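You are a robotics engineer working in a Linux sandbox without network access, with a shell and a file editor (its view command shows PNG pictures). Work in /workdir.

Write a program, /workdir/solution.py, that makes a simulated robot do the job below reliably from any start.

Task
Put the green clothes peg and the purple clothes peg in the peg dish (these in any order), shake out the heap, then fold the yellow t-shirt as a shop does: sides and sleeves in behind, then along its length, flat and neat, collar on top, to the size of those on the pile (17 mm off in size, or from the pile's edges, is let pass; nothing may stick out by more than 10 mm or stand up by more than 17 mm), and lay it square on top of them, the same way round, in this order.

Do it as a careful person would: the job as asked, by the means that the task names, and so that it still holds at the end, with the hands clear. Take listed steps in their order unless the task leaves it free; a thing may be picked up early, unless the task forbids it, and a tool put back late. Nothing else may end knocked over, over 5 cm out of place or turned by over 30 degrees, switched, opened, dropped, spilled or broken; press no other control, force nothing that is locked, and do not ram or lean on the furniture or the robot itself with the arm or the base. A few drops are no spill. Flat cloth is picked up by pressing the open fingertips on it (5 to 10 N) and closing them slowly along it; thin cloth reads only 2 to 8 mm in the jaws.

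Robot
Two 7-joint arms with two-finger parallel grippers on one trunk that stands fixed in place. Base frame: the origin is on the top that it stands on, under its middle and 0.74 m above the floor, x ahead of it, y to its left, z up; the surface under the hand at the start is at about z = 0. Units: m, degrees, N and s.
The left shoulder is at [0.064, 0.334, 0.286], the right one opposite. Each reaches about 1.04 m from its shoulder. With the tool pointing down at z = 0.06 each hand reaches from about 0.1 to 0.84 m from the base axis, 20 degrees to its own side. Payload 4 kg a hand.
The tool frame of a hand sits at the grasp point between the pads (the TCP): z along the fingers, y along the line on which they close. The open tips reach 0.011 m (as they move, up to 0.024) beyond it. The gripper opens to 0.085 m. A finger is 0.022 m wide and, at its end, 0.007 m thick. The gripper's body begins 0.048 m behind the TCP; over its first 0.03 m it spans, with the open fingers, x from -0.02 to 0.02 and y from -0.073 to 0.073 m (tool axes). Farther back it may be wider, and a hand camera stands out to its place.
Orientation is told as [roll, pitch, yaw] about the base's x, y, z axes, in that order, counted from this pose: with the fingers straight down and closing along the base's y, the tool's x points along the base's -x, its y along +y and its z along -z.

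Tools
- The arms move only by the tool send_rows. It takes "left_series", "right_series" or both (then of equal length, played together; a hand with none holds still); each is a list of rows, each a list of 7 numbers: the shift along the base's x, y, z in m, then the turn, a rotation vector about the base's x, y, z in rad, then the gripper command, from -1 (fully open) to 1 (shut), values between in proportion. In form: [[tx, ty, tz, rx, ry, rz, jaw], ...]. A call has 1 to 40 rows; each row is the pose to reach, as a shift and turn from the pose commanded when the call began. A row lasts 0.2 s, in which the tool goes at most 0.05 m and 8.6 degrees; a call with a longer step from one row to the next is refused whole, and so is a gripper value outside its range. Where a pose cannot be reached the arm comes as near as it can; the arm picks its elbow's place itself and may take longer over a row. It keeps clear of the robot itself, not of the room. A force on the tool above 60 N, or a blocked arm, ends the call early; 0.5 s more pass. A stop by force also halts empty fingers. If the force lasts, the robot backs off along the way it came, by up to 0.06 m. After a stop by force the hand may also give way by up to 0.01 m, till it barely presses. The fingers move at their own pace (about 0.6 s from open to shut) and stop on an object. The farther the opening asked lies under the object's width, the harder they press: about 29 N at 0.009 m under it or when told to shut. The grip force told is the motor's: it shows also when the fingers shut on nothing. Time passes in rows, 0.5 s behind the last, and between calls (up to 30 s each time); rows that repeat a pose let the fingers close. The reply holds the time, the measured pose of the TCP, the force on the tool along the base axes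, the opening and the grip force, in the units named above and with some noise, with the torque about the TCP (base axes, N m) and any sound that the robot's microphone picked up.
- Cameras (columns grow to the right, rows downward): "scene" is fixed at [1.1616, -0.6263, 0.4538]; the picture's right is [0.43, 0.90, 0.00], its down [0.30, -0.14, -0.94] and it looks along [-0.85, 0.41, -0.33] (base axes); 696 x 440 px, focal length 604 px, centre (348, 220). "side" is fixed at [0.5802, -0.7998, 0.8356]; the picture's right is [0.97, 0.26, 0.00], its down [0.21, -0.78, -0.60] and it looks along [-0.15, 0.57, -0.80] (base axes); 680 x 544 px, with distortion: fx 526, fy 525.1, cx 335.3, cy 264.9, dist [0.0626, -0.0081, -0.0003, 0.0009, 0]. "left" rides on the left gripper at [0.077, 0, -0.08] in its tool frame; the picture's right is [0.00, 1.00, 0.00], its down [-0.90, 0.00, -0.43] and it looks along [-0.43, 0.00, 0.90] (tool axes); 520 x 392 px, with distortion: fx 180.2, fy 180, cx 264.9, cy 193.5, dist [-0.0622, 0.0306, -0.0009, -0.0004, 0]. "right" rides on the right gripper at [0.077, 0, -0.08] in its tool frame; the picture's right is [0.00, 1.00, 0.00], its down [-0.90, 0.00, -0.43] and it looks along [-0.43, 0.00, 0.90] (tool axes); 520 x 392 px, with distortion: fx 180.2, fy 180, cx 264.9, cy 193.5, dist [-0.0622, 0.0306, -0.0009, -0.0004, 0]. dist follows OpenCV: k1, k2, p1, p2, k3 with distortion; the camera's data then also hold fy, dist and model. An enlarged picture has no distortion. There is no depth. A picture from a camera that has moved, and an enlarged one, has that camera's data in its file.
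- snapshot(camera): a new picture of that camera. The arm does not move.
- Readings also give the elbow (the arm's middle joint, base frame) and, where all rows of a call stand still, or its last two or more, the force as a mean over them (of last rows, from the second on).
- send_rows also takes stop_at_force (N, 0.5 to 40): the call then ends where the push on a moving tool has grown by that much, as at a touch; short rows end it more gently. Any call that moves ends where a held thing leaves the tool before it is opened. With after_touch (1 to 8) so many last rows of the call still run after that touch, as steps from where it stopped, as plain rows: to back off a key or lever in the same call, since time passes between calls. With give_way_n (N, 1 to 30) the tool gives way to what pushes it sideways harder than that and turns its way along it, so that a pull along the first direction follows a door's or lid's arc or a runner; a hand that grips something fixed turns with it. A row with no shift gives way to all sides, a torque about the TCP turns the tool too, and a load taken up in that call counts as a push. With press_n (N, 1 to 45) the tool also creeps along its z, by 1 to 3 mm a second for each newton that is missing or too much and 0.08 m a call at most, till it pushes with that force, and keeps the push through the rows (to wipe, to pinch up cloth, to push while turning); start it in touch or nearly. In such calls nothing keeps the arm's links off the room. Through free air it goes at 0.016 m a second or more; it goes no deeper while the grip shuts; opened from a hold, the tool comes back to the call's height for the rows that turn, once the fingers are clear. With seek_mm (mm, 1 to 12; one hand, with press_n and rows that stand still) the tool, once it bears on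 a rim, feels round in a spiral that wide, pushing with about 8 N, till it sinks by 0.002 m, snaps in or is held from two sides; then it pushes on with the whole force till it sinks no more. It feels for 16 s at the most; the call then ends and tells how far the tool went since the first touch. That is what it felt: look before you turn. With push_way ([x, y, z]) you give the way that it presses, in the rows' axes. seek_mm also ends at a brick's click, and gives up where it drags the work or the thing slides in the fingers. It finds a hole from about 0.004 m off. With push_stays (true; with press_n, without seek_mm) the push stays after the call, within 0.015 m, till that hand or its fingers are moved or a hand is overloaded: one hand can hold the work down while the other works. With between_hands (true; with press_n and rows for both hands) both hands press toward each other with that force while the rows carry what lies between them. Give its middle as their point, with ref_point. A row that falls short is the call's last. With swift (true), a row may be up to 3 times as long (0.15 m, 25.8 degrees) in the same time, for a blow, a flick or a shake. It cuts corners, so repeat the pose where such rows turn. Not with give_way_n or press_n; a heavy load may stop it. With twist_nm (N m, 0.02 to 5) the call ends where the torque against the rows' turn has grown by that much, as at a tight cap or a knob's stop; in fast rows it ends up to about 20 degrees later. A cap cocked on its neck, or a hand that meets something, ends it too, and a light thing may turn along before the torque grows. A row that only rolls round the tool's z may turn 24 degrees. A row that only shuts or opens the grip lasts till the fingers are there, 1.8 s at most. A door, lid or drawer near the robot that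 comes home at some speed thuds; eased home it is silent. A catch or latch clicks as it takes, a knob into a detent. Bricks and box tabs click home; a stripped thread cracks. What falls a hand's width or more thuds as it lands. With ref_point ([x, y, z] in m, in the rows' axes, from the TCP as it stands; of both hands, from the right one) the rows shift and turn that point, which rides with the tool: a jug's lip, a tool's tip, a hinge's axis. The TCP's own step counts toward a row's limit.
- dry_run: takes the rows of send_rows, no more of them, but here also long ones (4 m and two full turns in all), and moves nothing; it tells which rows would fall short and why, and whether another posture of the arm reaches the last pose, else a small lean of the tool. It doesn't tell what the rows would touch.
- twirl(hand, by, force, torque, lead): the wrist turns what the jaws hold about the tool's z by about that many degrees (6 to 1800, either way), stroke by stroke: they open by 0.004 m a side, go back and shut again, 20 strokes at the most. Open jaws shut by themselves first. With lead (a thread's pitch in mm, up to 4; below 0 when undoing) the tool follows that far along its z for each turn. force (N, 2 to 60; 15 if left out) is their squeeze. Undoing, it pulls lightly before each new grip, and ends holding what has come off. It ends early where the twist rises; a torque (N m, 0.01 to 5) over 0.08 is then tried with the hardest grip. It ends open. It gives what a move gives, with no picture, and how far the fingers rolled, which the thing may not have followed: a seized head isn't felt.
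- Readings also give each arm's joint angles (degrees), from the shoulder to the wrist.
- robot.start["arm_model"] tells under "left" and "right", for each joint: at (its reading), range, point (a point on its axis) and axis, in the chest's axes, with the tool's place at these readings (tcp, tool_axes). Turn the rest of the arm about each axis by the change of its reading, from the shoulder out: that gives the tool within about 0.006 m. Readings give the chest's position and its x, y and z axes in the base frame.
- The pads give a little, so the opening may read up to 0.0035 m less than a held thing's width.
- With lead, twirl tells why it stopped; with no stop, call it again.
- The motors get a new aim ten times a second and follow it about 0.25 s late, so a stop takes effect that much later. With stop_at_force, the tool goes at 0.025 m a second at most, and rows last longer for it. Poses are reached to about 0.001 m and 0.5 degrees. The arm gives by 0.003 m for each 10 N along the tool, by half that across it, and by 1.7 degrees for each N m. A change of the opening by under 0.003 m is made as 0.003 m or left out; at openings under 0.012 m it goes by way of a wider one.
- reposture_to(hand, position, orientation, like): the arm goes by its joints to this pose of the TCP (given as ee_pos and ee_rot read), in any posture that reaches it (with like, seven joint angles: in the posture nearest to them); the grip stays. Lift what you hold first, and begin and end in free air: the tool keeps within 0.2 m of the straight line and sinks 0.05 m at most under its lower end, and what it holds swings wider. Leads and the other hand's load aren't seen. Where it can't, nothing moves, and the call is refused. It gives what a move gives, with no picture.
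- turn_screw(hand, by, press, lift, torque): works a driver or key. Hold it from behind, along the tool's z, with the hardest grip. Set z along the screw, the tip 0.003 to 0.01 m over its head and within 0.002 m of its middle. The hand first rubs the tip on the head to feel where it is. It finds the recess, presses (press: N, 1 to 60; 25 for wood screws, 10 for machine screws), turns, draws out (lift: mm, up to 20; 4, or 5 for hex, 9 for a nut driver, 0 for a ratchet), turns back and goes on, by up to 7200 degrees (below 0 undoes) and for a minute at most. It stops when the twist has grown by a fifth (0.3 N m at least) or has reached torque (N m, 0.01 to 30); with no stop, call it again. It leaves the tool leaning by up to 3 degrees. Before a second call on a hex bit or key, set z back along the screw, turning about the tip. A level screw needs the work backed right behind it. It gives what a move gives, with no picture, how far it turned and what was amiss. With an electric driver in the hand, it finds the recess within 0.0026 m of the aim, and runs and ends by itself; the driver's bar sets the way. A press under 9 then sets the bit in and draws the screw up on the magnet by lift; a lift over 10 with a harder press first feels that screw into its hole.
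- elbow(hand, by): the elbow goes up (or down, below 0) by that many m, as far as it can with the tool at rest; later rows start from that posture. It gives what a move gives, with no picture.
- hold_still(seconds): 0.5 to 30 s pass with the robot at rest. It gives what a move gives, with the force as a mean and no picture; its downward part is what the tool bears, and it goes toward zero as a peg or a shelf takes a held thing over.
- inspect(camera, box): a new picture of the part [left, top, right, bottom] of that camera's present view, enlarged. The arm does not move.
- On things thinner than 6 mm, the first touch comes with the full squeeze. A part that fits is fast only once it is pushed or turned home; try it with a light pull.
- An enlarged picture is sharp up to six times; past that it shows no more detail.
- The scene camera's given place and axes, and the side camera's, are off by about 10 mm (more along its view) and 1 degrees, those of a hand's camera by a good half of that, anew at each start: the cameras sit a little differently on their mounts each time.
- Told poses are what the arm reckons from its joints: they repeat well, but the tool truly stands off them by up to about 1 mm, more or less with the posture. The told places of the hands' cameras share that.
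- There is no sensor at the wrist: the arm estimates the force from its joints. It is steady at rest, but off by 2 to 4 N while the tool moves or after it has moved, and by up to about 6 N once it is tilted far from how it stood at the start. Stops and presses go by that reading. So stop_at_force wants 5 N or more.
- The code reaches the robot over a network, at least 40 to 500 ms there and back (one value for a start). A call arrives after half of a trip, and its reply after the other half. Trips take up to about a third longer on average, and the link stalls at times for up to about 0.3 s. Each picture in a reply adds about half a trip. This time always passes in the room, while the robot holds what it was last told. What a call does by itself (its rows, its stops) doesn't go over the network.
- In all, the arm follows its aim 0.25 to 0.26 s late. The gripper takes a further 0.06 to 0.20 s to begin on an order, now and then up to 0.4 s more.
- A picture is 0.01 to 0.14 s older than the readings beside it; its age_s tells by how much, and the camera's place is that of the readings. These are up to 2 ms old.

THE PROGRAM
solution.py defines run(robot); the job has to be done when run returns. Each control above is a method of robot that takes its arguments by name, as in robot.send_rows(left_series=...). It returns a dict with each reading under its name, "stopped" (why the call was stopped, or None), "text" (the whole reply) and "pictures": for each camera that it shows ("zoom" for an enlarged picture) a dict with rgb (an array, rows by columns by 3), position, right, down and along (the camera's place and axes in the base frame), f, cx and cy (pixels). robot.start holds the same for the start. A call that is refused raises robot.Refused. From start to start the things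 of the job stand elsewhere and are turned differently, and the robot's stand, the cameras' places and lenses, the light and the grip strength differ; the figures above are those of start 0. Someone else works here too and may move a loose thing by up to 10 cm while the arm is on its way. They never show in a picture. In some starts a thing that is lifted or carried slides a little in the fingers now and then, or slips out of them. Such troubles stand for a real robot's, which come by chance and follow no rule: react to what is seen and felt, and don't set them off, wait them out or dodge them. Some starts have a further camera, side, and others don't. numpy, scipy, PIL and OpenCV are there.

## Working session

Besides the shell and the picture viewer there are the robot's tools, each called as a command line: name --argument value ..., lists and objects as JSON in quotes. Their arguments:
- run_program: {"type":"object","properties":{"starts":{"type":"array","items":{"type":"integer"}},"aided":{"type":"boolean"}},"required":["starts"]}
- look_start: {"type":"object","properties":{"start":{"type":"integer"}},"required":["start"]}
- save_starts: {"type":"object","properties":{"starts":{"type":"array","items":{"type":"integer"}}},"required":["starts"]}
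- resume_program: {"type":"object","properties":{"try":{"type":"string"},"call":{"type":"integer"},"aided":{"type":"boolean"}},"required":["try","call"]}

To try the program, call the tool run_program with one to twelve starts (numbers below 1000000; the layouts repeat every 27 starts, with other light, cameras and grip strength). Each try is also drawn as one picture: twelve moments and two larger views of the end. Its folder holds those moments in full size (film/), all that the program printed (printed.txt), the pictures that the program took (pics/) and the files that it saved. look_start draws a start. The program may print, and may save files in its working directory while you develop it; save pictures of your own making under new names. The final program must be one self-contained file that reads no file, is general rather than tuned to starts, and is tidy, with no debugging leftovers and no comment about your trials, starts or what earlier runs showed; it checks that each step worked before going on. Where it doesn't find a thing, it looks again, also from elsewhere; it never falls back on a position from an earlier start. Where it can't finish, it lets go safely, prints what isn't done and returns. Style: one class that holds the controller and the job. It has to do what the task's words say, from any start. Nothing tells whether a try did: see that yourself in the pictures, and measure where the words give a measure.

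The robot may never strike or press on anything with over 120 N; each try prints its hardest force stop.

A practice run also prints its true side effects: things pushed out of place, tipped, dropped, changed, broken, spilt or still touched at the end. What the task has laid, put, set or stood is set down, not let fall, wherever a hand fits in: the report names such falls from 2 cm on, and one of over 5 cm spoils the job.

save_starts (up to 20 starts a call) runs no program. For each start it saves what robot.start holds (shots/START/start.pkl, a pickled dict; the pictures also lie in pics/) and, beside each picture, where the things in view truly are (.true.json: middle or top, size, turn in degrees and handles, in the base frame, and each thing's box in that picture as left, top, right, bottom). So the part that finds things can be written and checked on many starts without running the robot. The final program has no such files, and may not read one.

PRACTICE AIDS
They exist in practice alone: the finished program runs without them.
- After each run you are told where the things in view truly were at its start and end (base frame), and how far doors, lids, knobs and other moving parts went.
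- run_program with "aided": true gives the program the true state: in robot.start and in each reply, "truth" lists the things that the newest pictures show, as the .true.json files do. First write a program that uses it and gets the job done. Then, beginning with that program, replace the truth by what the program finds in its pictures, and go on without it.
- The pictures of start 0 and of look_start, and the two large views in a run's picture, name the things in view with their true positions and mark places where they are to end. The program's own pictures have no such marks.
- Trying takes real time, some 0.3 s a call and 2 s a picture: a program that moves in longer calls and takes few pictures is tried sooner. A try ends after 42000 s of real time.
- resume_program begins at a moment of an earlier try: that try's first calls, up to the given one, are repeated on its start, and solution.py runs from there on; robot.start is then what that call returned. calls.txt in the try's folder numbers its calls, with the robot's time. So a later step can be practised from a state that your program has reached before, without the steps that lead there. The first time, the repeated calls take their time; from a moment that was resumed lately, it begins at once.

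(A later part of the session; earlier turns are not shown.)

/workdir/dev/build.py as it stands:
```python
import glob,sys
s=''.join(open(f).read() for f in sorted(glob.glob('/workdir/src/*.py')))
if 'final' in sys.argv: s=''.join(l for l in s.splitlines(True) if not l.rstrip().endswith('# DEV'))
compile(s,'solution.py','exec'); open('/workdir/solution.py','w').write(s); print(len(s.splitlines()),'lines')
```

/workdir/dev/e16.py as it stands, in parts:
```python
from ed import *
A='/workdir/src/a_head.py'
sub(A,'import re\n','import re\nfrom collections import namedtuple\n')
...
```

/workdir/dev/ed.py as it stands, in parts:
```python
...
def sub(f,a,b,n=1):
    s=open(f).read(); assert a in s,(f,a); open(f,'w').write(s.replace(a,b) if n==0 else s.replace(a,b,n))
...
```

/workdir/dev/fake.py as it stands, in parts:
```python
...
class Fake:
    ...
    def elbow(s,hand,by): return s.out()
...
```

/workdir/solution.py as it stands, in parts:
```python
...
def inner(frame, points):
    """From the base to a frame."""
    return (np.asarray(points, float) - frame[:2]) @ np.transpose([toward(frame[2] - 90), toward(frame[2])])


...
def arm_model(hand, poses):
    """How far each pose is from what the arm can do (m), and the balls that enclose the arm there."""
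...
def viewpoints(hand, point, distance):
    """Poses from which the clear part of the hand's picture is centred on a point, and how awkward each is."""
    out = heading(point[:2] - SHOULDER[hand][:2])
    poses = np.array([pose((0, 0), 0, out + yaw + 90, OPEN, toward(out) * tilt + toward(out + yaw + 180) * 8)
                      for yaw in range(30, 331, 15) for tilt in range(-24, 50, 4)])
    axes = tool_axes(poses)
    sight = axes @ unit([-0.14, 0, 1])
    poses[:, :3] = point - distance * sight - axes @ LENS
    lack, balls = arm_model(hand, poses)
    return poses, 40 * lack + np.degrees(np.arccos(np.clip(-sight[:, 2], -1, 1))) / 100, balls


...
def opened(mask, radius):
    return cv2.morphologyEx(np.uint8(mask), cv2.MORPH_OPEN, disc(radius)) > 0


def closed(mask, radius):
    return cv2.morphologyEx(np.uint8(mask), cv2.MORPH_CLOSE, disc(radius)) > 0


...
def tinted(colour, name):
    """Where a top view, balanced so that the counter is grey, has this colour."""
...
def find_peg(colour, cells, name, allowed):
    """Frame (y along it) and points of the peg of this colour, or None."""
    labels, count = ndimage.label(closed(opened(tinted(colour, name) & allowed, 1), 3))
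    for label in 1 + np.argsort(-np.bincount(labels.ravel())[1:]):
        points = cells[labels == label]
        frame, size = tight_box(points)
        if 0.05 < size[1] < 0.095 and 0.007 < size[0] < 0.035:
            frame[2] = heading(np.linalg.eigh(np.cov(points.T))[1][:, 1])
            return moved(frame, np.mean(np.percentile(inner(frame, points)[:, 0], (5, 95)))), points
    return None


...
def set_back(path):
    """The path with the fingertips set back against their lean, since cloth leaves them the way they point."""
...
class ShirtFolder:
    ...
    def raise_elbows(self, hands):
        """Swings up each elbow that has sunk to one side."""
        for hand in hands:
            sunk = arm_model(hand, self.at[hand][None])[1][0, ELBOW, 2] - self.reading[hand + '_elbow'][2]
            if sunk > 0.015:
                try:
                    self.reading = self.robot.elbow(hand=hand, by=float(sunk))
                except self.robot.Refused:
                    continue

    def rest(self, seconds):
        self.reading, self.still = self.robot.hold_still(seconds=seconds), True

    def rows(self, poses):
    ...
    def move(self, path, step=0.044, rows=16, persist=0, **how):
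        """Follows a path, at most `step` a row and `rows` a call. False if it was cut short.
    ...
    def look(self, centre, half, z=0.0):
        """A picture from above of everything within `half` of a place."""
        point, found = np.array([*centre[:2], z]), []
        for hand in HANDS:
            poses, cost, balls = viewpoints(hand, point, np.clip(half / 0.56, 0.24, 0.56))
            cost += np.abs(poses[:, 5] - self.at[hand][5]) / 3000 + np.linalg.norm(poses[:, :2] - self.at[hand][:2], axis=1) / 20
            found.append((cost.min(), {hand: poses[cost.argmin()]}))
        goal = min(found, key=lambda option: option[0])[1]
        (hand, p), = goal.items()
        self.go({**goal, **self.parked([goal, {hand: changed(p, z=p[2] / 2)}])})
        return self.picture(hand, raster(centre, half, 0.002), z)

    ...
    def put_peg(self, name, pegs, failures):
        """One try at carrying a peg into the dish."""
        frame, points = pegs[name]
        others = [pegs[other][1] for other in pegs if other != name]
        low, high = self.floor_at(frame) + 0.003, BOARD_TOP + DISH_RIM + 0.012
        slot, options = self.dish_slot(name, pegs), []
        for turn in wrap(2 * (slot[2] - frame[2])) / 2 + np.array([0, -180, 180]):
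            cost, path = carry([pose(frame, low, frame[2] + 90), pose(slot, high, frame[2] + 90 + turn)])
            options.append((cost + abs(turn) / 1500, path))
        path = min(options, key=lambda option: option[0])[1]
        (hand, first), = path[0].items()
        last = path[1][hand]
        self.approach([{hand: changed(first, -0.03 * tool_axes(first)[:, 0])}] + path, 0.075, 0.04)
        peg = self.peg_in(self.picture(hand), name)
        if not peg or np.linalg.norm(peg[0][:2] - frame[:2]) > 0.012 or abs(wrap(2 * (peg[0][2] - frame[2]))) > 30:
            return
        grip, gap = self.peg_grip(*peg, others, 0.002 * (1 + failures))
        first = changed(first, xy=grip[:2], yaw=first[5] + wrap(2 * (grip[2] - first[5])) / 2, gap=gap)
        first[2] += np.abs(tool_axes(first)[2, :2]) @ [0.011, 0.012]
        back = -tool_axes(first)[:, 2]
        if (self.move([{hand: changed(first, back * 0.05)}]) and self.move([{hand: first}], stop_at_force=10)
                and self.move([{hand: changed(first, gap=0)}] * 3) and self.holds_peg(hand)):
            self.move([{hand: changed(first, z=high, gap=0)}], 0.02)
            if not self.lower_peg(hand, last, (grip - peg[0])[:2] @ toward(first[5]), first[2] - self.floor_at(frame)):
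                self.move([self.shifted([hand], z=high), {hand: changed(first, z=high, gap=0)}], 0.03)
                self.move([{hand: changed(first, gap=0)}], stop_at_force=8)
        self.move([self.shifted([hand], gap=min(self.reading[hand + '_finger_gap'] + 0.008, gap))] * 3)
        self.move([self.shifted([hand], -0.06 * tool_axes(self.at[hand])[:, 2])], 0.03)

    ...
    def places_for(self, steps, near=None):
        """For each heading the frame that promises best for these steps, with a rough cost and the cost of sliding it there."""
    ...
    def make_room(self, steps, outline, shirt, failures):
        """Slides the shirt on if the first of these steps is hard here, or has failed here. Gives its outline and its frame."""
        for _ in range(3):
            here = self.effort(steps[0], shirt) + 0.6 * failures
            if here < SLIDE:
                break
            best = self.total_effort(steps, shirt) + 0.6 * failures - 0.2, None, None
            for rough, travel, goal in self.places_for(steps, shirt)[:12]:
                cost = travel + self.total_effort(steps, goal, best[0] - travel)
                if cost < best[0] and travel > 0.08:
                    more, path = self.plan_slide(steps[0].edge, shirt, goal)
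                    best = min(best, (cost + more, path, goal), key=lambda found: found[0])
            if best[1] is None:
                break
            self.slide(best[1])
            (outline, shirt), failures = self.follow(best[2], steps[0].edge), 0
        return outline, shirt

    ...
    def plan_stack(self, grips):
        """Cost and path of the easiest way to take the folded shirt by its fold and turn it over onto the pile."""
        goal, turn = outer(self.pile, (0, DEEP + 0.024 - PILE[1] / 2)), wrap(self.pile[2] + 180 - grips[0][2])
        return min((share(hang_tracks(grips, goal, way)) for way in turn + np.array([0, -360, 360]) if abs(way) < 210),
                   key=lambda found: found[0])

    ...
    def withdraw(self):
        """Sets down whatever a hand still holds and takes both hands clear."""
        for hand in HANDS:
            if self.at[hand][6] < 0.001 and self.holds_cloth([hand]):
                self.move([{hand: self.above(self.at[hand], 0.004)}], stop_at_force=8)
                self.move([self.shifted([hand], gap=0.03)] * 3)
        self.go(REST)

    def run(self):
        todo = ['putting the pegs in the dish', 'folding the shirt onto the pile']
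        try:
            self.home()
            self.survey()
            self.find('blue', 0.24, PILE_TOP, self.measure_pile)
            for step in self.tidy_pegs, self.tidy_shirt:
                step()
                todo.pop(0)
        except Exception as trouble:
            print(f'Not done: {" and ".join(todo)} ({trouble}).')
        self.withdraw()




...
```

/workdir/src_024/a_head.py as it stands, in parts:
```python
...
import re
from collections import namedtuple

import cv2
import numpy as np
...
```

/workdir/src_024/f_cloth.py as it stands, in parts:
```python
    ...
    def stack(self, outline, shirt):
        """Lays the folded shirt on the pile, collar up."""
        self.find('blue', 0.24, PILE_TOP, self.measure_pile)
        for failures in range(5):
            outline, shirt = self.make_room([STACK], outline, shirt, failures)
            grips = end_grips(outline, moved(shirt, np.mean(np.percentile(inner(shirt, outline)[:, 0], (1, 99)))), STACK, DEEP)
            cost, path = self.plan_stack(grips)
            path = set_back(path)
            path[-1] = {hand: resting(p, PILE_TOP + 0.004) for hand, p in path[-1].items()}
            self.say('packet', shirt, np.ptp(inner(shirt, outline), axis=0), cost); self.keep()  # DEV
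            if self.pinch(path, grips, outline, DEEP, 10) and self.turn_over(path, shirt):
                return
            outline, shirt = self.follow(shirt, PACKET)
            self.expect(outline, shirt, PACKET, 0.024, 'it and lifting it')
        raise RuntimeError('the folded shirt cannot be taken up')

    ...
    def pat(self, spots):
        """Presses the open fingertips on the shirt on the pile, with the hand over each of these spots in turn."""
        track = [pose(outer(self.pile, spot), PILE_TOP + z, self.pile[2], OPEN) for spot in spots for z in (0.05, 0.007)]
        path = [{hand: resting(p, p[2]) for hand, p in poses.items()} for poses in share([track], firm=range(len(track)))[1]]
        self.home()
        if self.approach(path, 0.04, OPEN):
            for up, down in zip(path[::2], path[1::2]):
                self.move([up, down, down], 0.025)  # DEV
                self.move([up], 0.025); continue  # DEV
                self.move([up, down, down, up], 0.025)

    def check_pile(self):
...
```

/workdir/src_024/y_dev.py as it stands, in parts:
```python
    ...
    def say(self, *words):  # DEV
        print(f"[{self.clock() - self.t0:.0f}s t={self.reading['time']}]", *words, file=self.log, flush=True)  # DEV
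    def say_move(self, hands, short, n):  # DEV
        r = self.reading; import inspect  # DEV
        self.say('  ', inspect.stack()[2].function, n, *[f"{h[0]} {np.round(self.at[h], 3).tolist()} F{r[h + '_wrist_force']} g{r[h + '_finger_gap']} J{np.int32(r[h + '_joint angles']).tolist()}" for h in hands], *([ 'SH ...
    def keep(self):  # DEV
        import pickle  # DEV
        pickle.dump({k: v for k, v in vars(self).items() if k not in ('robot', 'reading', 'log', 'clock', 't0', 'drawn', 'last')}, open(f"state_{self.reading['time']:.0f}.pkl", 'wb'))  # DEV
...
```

```bash
cd /workdir && for s in 172 72 61 58 36 101; do echo == $s; grep -E "\] (pegs|counter|pile|dish) " runs/024_start$s/log.txt | cut -c1-260; done; grep -n "inspect" runs/024_start101/calls.txt | sed -n 20,30p; grep SHORT runs/024_start101/log.txt | cut -c1-900
```

```text
== 172
[257s t=59.4] counter [ 0.291  -0.011   0.2187] [0.8079 0.968 ] {'yellow': array([0.543 , 0.2171]), 'blue': array([ 0.5813, -0.1289]), 'green': array([ 0.4763, -0.3183]), 'purple': array([ 0.5404, -0.3064])} {'left': array([149.0352, 145.1406, 127.8125], dtype
[277s t=63.9] pile [ 0.5822 -0.1273 93.2352] board [ 0.583  -0.1764 91.8352]
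[297s t=67.4] dish [ 0.6428 -0.3044  2.    ] 1.067088
[332s t=75.5] dish [ 0.6428 -0.3054  2.    ] 1.0640956
[355s t=81.1] pegs {'green': array([   0.4768,   -0.3204, -164.1876]), 'purple': array([ 0.5413, -0.3084, 91.6799])} ['green', 'purple']
[416s t=94.9] dish [ 0.6428 -0.3054  1.    ] 0.7910173
[461s t=104.5] dish [ 0.6418 -0.3074  2.    ] 1.0685165
[461s t=104.5] pegs {'green': array([   0.6409,   -0.3201, -176.683 ]), 'purple': array([ 0.5412, -0.3083, 91.78  ])} ['purple']
[540s t=122.4] dish [ 0.6408 -0.3074  2.    ] 0.7905206
[591s t=132.2] dish [ 0.6418 -0.3034  2.    ] 1.0690802
[592s t=132.2] pegs {'green': array([   0.6409,   -0.3236, -179.7698]), 'purple': array([   0.6401,   -0.2884, -178.3191])} []
[623s t=138.9] pile [ 0.5824 -0.1272 93.2783] board [ 0.5832 -0.1762 91.8783]
[3846s t=397.4] pile [ 0.5827 -0.1273 93.242 ] board [ 0.5834 -0.1763 91.842 ]
== 72
[288s t=66.8] counter [ 0.2975 -0.0113  0.4092] [0.812  0.9588] {'yellow': array([0.5203, 0.2351]), 'blue': array([ 0.5696, -0.1409]), 'green': array([ 0.4663, -0.3238]), 'purple': array([ 0.5216, -0.3149])} {'left': array([191.3281, 174.5156, 156.1289], dtype
[311s t=72.3] pile [ 0.5711 -0.1387 90.923 ] board [ 0.5699 -0.1877 89.523 ]
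[334s t=76.6] dish [ 0.6227 -0.3178  0.    ] 1.0615363
[368s t=85.3] dish [ 0.6227 -0.3188  0.    ] 1.0677646
[392s t=91.2] pegs {'green': array([  0.4653,  -0.3258, 172.0553]), 'purple': array([ 0.5213, -0.3173, 89.4485])} ['green', 'purple']
[458s t=106.1] dish [ 0.6237 -0.3188 -1.    ] 0.7912487
[512s t=116.2] dish [ 0.6237 -0.3208  0.    ] 1.0708562
[512s t=116.2] pegs {'green': array([  0.6236,  -0.3326, 179.3248]), 'purple': array([ 0.5217, -0.3178, 89.8275])} ['purple']
[600s t=136.2] dish [ 0.6237 -0.3198  0.    ] 0.79081833
[672s t=147.3] dish [ 0.6237 -0.3178  0.    ] 1.0761186
[673s t=147.3] pegs {'green': array([  0.6236,  -0.3369, 179.599 ]), 'purple': array([  0.6253,  -0.3024, 179.6122])} []
[706s t=154.6] pile [ 0.5711 -0.139  90.6885] board [ 0.5697 -0.188  89.2885]
[4079s t=412.4] pile [ 0.5714 -0.1393 90.7773] board [ 0.57   -0.1883 89.3773]
== 61
[254s t=57.5] counter [ 0.197 -0.01  90.   ] [0.754 0.808] {'yellow': array([0.3082, 0.2536]), 'blue': array([ 0.4196, -0.1468]), 'green': array([ 0.2876, -0.3206]), 'purple': array([ 0.3565, -0.3121])} {'left': array([184.5312, 171.4375, 161.375 ], dtype=floa
[273s t=61.9] pile [ 0.4163 -0.1388 87.202 ] board [ 0.4119 -0.1876 85.802 ]
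[292s t=65.1] dish [  0.4576  -0.3205 175.    ] 1.0540981
[325s t=72.8] dish [  0.4576  -0.3215 176.    ] 1.0596247
[347s t=78.0] pegs {'green': array([  0.2849,  -0.3197, 121.4407]), 'purple': array([ 0.3563, -0.3141, 86.1955])} ['green', 'purple']
[409s t=91.4] dish [  0.4596  -0.3215 176.    ] 0.79076314
[452s t=99.8] dish [ 0.4586 -0.3175 -3.    ] 1.0677133
[452s t=99.8] pegs {'green': array([  0.4568,  -0.3045, 176.431 ]), 'purple': array([ 0.3567, -0.3141, 86.3304])} ['purple']
[527s t=116.6] dish [ 0.4596 -0.3175 -4.    ] 0.7940908
[573s t=125.1] dish [  0.4586  -0.3185 177.    ] 1.0683379
[573s t=125.1] pegs {'green': array([  0.4569,  -0.2993, 177.464 ]), 'purple': array([  0.4567,  -0.3333, 177.2494])} []
[597s t=130.8] pile [ 0.4167 -0.1388 87.4139] board [ 0.4124 -0.1877 86.0139]
[3896s t=405.5] pile [ 0.4166 -0.139  87.3241] board [ 0.4123 -0.1879 85.9241]
== 58
[259s t=60.1] counter [ 0.1497  0.1998 45.4547] [0.8034 1.1542] {'yellow': array([0.2216, 0.6235]), 'blue': array([0.4988, 0.3701]), 'green': array([0.5509, 0.1808]), 'purple': array([0.5873, 0.2155])} {'left': array([140.8438, 129.0488, 112.6562], dtype=float
[280s t=65.3] pile [  0.4954   0.3765 135.9573] board [  0.5292   0.341  134.5573]
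[301s t=68.9] dish [ 0.6601  0.2545 43.    ] 1.0563418
[335s t=76.7] dish [ 0.6611  0.2535 43.    ] 1.0683529
[335s t=76.7] pegs {'green': array([  0.5525,   0.1808, 130.5793]), 'purple': array([  0.5866,   0.2157, 134.6482])} ['green', 'purple']
[408s t=93.8] dish [ 0.6621  0.2535 44.    ] 0.79623973
[452s t=102.7] dish [ 0.6611  0.2535 43.    ] 1.0646887
[452s t=102.7] pegs {'green': array([   0.6719,    0.2436, -137.4528]), 'purple': array([  0.5868,   0.2159, 134.6635])} ['purple']
[536s t=120.5] dish [ 0.6621  0.2545 44.    ] 0.7955039
[584s t=129.4] dish [ 0.6611  0.2555 43.    ] 1.0650716
[584s t=129.4] pegs {'green': array([ 0.6734,  0.2426, 45.3756]), 'purple': array([   0.651 ,    0.2663, -136.684 ])} []
[612s t=135.7] pile [  0.4953   0.3765 135.9595] board [  0.5291   0.341  134.5595]
[4168s t=441.0] pile [  0.4949   0.3768 136.0003] board [  0.5287   0.3414 134.6003]
== 36
[249s t=57.2] counter [ 0.2373 -0.0102  0.2138] [0.8131 0.8764] {'yellow': array([0.4818, 0.2618]), 'blue': array([ 0.496 , -0.1312]), 'green': array([ 0.3942, -0.3013]), 'purple': array([ 0.4436, -0.2993])} {'left': array([164.4141, 166.    , 164.082 ], dtype
[267s t=61.5] pile [ 0.4874 -0.1218 92.5541] board [ 0.4876 -0.1709 91.1541]
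[284s t=64.5] dish [ 0.5448 -0.2989  0.    ] 1.0576694
[313s t=71.9] dish [ 0.5458 -0.2999  0.    ] 1.0602258
[314s t=71.9] pegs {'green': array([ 0.3956, -0.3039, 85.8797]), 'purple': array([ 0.4439, -0.3013, 91.1356])} ['green', 'purple']
[392s t=89.6] dish [ 0.5468 -0.2999  0.    ] 0.7915914
[436s t=98.0] dish [ 0.5468 -0.3009  0.    ] 1.0633055
[436s t=98.0] pegs {'green': array([  0.547 ,  -0.3138, 179.4248]), 'purple': array([ 0.4445, -0.3018, 91.0805])} ['purple']
[511s t=115.3] dish [ 0.5468 -0.3009  0.    ] 0.79040647
[557s t=123.9] dish [ 0.5458 -0.2999  0.    ] 1.0627398
[557s t=123.9] pegs {'green': array([   0.5469,   -0.3177, -178.39  ]), 'purple': array([  0.546 ,  -0.2859, 179.1202])} []
[582s t=129.8] pile [ 0.4878 -0.1219 92.5031] board [ 0.4879 -0.1709 91.1031]
[4329s t=449.3] pile [ 0.4875 -0.1214 92.6005] board [ 0.4877 -0.1705 91.2005]
== 101
[233s t=52.8] counter [  0.1214  -0.2001 134.5489] [0.8021 1.0895] {'yellow': array([ 0.5456, -0.2886]), 'blue': array([ 0.28  , -0.5166]), 'green': array([ 0.106 , -0.6276]), 'purple': array([ 0.157 , -0.6447])} {'left': array([133.4795, 135.123 , 131.0938], 
[255s t=57.7] pile [ 0.2721 -0.5262 55.6591] board [ 0.2428 -0.5656 54.2591]
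[273s t=60.9] dish [  0.2116  -0.7019 144.    ] 1.077401
[303s t=67.6] dish [  0.2116  -0.7029 144.    ] 1.0756534
[303s t=67.6] pegs {'green': array([ 0.0984, -0.6423, 51.9964]), 'purple': array([ 0.1541, -0.6499, 65.8277])} ['green', 'purple']
[378s t=84.2] dish [  0.2146  -0.7049 141.    ] 0.95257443
[421s t=92.3] dish [  0.2136  -0.7009 143.    ] 1.0828526
[421s t=92.3] pegs {'green': array([  0.2202,  -0.6893, 143.1536]), 'purple': array([ 0.154 , -0.65  , 65.6078])} ['purple']
[494s t=108.6] dish [  0.2136  -0.6999 144.    ] 0.8031161
[537s t=116.4] dish [  0.2106  -0.7039 145.    ] 1.0694569
[538s t=116.4] pegs {'green': array([  0.2227,  -0.6865, 141.6275]), 'purple': array([  0.2025,  -0.7145, 143.1638])} []
[561s t=122.0] pile [ 0.2721 -0.5258 55.7292] board [ 0.2429 -0.5652 54.3292]
[3929s t=394.3] pile [ 0.2731 -0.5264 55.638 ] board [ 0.2438 -0.5657 54.238 ]
142:142 257.0 s inspect
143:143 257.1 s inspect
159:159 283.4 s inspect
160:160 284.7 s inspect
161:161 284.8 s inspect
171:171 329.5 s inspect
172:172 331.5 s inspect
173:173 331.6 s inspect
189:189 355.9 s inspect
190:190 356.8 s inspect
191:191 356.8 s inspect
[3839s t=381.2]    release 6 l [0.156, 0.085, 0.011, -25.713, -25.196, 224.418, 0.024] F[-0.9, -2.6, 0.5] g0.0241 J[15, 38, -31, 138, -20, 13, -66] r [0.052, -0.018, 0.014, -29.74, -3.941, 224.418, 0.024] F[-0.5, 0.7, 1.4] g0.0234 J[11, 58, -50, 135, 9, 12, -13] SHORT stopped in row 3 (right hand): the arm was blocked (arm near the robot's body); the commanded pose is now the measured one [[0.169, 0.0828, 0.0425], [0.0741, -0.0329, 0.0448]] ['left_joint angles: [15.3, 38.6, -31.9, 138.5, -20.5, 13.1, -66.2]', 'right_joint angles: [11.1, 58.9, -50.8, 135.1, 9.3, 12.9, -13.7]']
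[4339s t=441.3]    slide 5 l [0.188, -0.037, 0.084, 0.0, 0.0, 200.164, 0.085] F[0.3, -0.9, -0.1] g0.0851 J[65, 32, -7, 116, 8, 31, -98] SHORT stopped in row 4 (left hand): the held thing left the tool; the commanded pose is now the measured one [[0.1878, -0.0369, 0.0636]] ['left_joint angles: [65.0, 32.8, -7.9, 116.1, 8.3, 31.7, -98.9]', 'right_joint angles: [-2.3, 4.3, -7.7, 93.9, 0.6, 81.8, -5.6]']
```

```bash
cd /workdir/dev && cat ed.py | head -30; python3 - <<'E'
from ed import *
sub(F, """                self.move([up, down, down], 0.025)  # DEV
                self.move([up], 0.025); continue  # DEV
                self.move([up, down, down, up], 0.025)
""", """                self.move([up, down, down], 0.025)
                self.move([up], 0.025)
""")
sub(J, """                try:
                    self.reading = self.robot.elbow(hand=hand, by=float(sunk))
                    self.say_move([hand], False, 0)  # DEV
                except self.robot.Refused:
                    self.say('REFUSED elbow')  # DEV
                    continue
""", """                with suppress(self.robot.Refused):
                    self.reading = self.robot.elbow(hand=hand, by=float(sunk))
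                    self.say_move([hand], False, 0)  # DEV
""")
sub('/workdir/src/a_head.py', "from collections import namedtuple\n", "from collections import namedtuple\nfrom contextlib import suppress\n")
sub(Z, """        todo = ['putting the pegs in the dish', 'folding the shirt onto the pile']
""", """        todo = ['putting the pegs in the dish', 'folding the shirt onto the pile', 'taking the hands clear']
""")
sub(Z, "for step in self.tidy_pegs, self.tidy_shirt:", "for step in self.tidy_pegs, self.tidy_shirt, self.withdraw:")
sub(Z, """            print(f'Not done: {" and ".join(todo)} ({trouble}).')
        self.withdraw()
""", """            with suppress(RuntimeError):
                self.withdraw()
                todo.pop()
            if todo:
                print(f'Not done: {"; ".join(todo)} ({trouble}).')
""")
E
cd .. && python3 dev/build.py final && python3 - <<'E'
import ast, re, collections
src=open('/workdir/solution.py').read(); tree=ast.parse(src)
names=collections.Counter([n.id for n in ast.walk(tree) if isinstance(n,ast.Name) and isinstance(n.ctx,ast.Load)]+[n.attr for n in ast.walk(tree) if isinstance(n,ast.Attribute) and isinstance(n.ctx,ast.Load)])
for n in ast.walk(tree):
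    if isinstance(n,ast.FunctionDef):
        if not names[n.name]: print('unused fn',n.name)
        loads={m.id for m in ast.walk(n) if isinstance(m,ast.Name) and isinstance(m.ctx,ast.Load)}
        for m in ast.walk(n):
            if isinstance(m,ast.Name) and isinstance(m.ctx,ast.Store) and m.id not in loads and m.id!='_': print('unused local',n.name,m.id)
        for a in n.args.args:
            if a.arg not in loads and a.arg!='self': print('unused arg',n.name,a.arg)
for n in tree.body:
    if isinstance(n,ast.Assign):
        for m in ast.walk(n):
            if isinstance(m,ast.Name) and isinstance(m.ctx,ast.Store) and not names[m.id]: print('unused const',m.id)
    if isinstance(n,(ast.Import,ast.ImportFrom)):
        for a in n.names:
            if not names[a.asname or a.name]: print('unused import',a.name)
L=src.split('\n'); print(collections.Counter(len(l)//10*10 for l in L if len(l)>=120))
for i,l in enumerate(L):
    if len(l)>140: print(i+1,len(l),l.strip()[:60])
print([l for l in L if re.search(r'DEV|dev_|say\(|truth|open\(|pickle|knob',l)])
E
```

```text
import re
D='/workdir/src/d_things.py'; F='/workdir/src/f_cloth.py'; B='/workdir/src/b_arms.py'; J='/workdir/src/e_job.py'; Z='/workdir/src/z_run.py'; Y='/workdir/src/y_dev.py'; V='/workdir/src/c_vision.py'
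def sub(f,a,b,n=1):
    s=open(f).read(); assert a in s,(f,a); open(f,'w').write(s.replace(a,b) if n==0 else s.replace(a,b,n))
def cut(f,a,b,new):
    s=open(f).read(); i=s.index(a); j=s.index(b,i) if b else len(s); open(f,'w').write(s[:i]+new+s[j:])
def knobs(text):
    s=open(Z).read(); open(Z,'w').write(re.sub(r'KNOBS = .*','KNOBS = dict('+text+')  # DEV',s))
1560 lines
unused local find_peg count
unused fn __init__
unused local look balls
unused local put_peg points
unused local make_room rough
unused local stack cost
Counter({120: 47, 130: 22, 140: 5})
639 149 for y, z in ((drop + 0.04, height), (drop + 0.04, drop + 0.0
969 142 for lengthwise, across, gap in itertools.product((0, -0.007,
1168 144 cost = np.interp(self.clearance(area).min(1), [-0.2, -0.01, 
1198 148 cost, path = self.plan_stack(grips) if step is STACK else sh
[]
```

```bash
cd /workdir/dev && python3 - <<'E'
from ed import *
sub(V,"    labels, count = ndimage.label(closed(opened(tinted(colour, name) & allowed, 1), 3))\n","    labels = ndimage.label(closed(opened(tinted(colour, name) & allowed, 1), 3))[0]\n")
sub(J,"poses, cost, balls = viewpoints(","poses, cost = viewpoints(")
sub(B,"""    lack, balls = arm_model(hand, poses)
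    return poses, 40 * lack + np.degrees(np.arccos(np.clip(-sight[:, 2], -1, 1))) / 100, balls
""","""    return poses, 40 * arm_model(hand, poses)[0] + np.degrees(np.arccos(np.clip(-sight[:, 2], -1, 1))) / 100
""")
sub(J,"        frame, points = pegs[name]\n","        frame = pegs[name][0]\n")
sub(F,"for rough, travel, goal in self.places_for(steps, shirt)[:12]:","for _, travel, goal in self.places_for(steps, shirt)[:12]:")
sub(F,"""            cost, path = self.plan_stack(grips)
            path = set_back(path)
""","""            path = set_back(self.plan_stack(grips)[1])
""")
sub(F,"np.ptp(inner(shirt, outline), axis=0), cost); self.keep()","np.ptp(inner(shirt, outline), axis=0)); self.keep()")
E
grep -rn "viewpoints" ../src *.py | cut -c1-120; cd .. && python3 dev/build.py final && cp solution.py /tmp/before.py && grep -n '' src/*.py | grep -v '# DEV$' | awk '{l=$0; sub(/^[^:]*:[0-9]*:/,"",l); if (length(l)>125) print}'
```

```text
../src/b_arms.py:185:def viewpoints(hand, point, distance):
../src/e_job.py:158:            poses, cost = viewpoints(hand, point, np.clip(half / 0.56, 0.24, 0.56))
1558 lines
src/b_arms.py:93:    links = [wrist + (elbow - wrist) * k for k in (0.25, 0.5, 0.75, 1)] + [elbow + (shoulder - elbow) * k for k in (0.2, 0.4, 0.6)]
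src/b_arms.py:98:                     0.002 * (roll - 160), 0.002 * (np.hypot(*poses[:, 3:5].T) - 54), 0.012 - (centres[:, 1:, 2] - radii[1:]).min(1)])
src/b_arms.py:109:        cost = 40 * lack + (1 + firm) * (np.hypot(*LEANS.T) / 400 + (LEANS ** 2).sum(1) / 20000) + firm * np.abs(LEANS[:, 0]) / 15
src/c_vision.py:111:        specks = np.float32([even * cv2.Sobel(g, -1, 1, 1) + odd * (cv2.Sobel(g, -1, 0, 2) - cv2.Sobel(g, -1, 2, 0)) / 2 for g in grains])
src/c_vision.py:139:    return {'yellow': (b < g * np.clip(0.22 + 0.37 * g, 0.55, 0.8)) & (g > r * (0.45 + 0.5 * b / g)) & (g < 1.12 * r) & (g > 0.22),
src/c_vision.py:171:    sides = [(normal * DISH / 2 + spread * normal[::-1] * DISH, normal) for normal in np.array([[1, 0], [-1, 0], [0, 1], [0, -1]])]
src/c_vision.py:177:        value, known = (cv2.remap(image, spots, None, cv2.INTER_LINEAR).reshape(-1, *bands.shape[:3]) for image in (white, weight))
src/d_things.py:22:SHIRT = along(mirrored([(0, 0), (0.155, 0), (0.16, 0.255), (0.20, 0.255), (0.245, 0.325), (0.135, 0.40), (0.05, 0.44), (0, 0.43)]), 0.01)
src/d_things.py:80:    shade = cv2.remap(np.float32(np.log(colour[..., :2].mean(2) + 0.05)), np.float32((spots - cells[0, 0]) * 1000), None, cv2.INTER_LINEAR)
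src/d_things.py:93:            cost = (abs(length - HEM - 0.004) / 0.03 + (length - span) / 0.05 + (abs(angle[i] - 90) + abs(angle[j] - 90)) / 80
src/d_things.py:111:    return fit_edges(outline, min(tries, key=lambda frame: np.abs(depth_in(outline, outer(frame, SHIRT))).mean()), body_of(SHIRT))
src/d_things.py:152:    """Grips on two corners of the outline that lie far apart and were not just held, the one farther from the robot first."""
src/d_things.py:154:        return np.linalg.norm(pair[0] - pair[1]) - 0.15 * sum(any(np.linalg.norm(point - place) < 0.09 for place in held) for point in pair)
src/d_things.py:180:    steps = [(middle + (top - middle) * k, turn * k, gap, z) for k, z in ((0, 0), (0.1, 0.5 * height), (0.5, height), (1, height))]
src/d_things.py:182:              for y, z in ((drop + 0.04, height), (drop + 0.04, drop + 0.03), (0.6 * drop, 0.57 * drop), (0.04, 0.025), (0, 0.005), (-0.035, 0.005))]
src/d_things.py:193:                       for k, up, lean in ((-0.02 / reach, 0, 0), (0.17, 0.72, 0), (0.5, 1, 0), (0.85, 0.62, 10), (1, 0, 15))])
src/d_things.py:222:              ((0.163, 0.19, 0), (0.121, 0.166, 5), (0.066, 0.128, 12), (0.025, 0.071, 20), (0.005, 0.029, 25), (0, 0.008, 25))]
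src/d_things.py:223:    return [[pose(outer(frame, inner(start, grip[:2])), z, frame[2], 0, -toward(frame[2]) * lean) for frame, z, lean in steps]
src/d_things.py:234:    return path[:1] + [{hand: changed(p, xy=p[:2] - offset(p, path[0][hand])) for hand, p in poses.items()} for poses in path[1:]]
src/e_job.py:43:                    self.reading = self.robot.reposture_to(hand=hand, position=tcp_of(p).tolist(), like=np.array(joints).tolist(),
src/e_job.py:94:                reached = min(part, key=lambda k: sum(np.linalg.norm(dense[k][hand][:3] - self.at[hand][:3]) for hand in hands))
src/e_job.py:116:            now, end = (ease({h: changed(p, z=max(p[2], TRANSIT)) for h, p in poses.items()})[1] for poses in (self.at, goal))
src/e_job.py:159:            cost += np.abs(poses[:, 5] - self.at[hand][5]) / 3000 + np.linalg.norm(poses[:, :2] - self.at[hand][:2], axis=1) / 20
src/e_job.py:275:        for lengthwise, across, gap in itertools.product((0, -0.007, 0.007, -0.014, 0.014), np.arange(-4, 5, 2) / 1000, (0.024, 0.03, 0.036)):
src/f_cloth.py:19:                      if self.on_counter(shifted[:2]) and not self.top_at(shifted, inset + 0.01, 0.006)), grip) for grip in grips]
src/f_cloth.py:37:        """Takes the cloth at the start of a path: the outer finger, lower by `tilt`, gathers its edge against the inner one."""
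src/f_cloth.py:116:        return np.min([box_distance(self.board, BOARD, points), *(np.linalg.norm(points - foot, axis=-1) - 0.05 for foot in FEET)], 0)
src/f_cloth.py:125:        cost = np.interp(self.clearance(area).min(1), [-0.2, -0.01, 0.012], [20, 1.1, 0]) + np.interp(margin, [-1, 0.004, 0.024], [150, 0.7, 0])
src/f_cloth.py:155:            cost, path = self.plan_stack(grips) if step is STACK else share([track[::2] for track in fold_tracks(grips, outer(shirt, step.crease))])
src/f_cloth.py:169:        """For each heading the frame that promises best for these steps, with a rough cost and the cost of sliding it there."""
src/f_cloth.py:171:        radius, most = np.linalg.norm(steps[0].edge - middle, axis=1).max(), 180 if near is None else 150 if steps[0] is STACK else 60
src/f_cloth.py:198:        self.drapes = [(rough + min(cost - self.sites[0][0] + (wrap(site[2] - drape[2]) / 80) ** 2 for cost, site in self.sites), drape)
src/f_cloth.py:219:        """Slides the shirt on if the first of these steps is hard here, or has failed here. Gives its outline and its frame."""
src/f_cloth.py:245:            options = [(cost + 2 * swap, grips[::-1] if swap else grips, site) for swap in (0, 1) for cost, site in self.drapes]
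src/f_cloth.py:258:        """Lifts the pinched shirt, pulls it taut, shakes it if it was crumpled and draws it out. False if the arms got stuck."""
src/f_cloth.py:264:            poses = {hand: changed(poses[hand], xy=middle + across * side * span / 2, lean=(0, 0)) for hand, side in zip(HANDS, (1, -1))}
src/f_cloth.py:347:            return [grip for grip in self.cleared(side_grips(outline, shirt, side)) if side * inner(shirt, grip[:2])[0] > CREASE + 0.008]
src/f_cloth.py:387:        """Carries the pinched shirt over the pile and lays it down. If a hand loses it or gets stuck, puts it back and gives False."""
src/f_cloth.py:395:            stuck = max(np.linalg.norm(self.at[hand][:3] - p[:3]) for hand, p in path[end - 1].items()) > (0.035 if laying else 0.08)
src/f_cloth.py:410:            grips = end_grips(outline, moved(shirt, np.mean(np.percentile(inner(shirt, outline)[:, 0], (1, 99)))), STACK, DEEP)
src/f_cloth.py:478:        print(f'The shirt lies on the pile, its edges within {1000 * off:.0f} mm of the others and flat to {1000 * proud:.0f} mm.')
```

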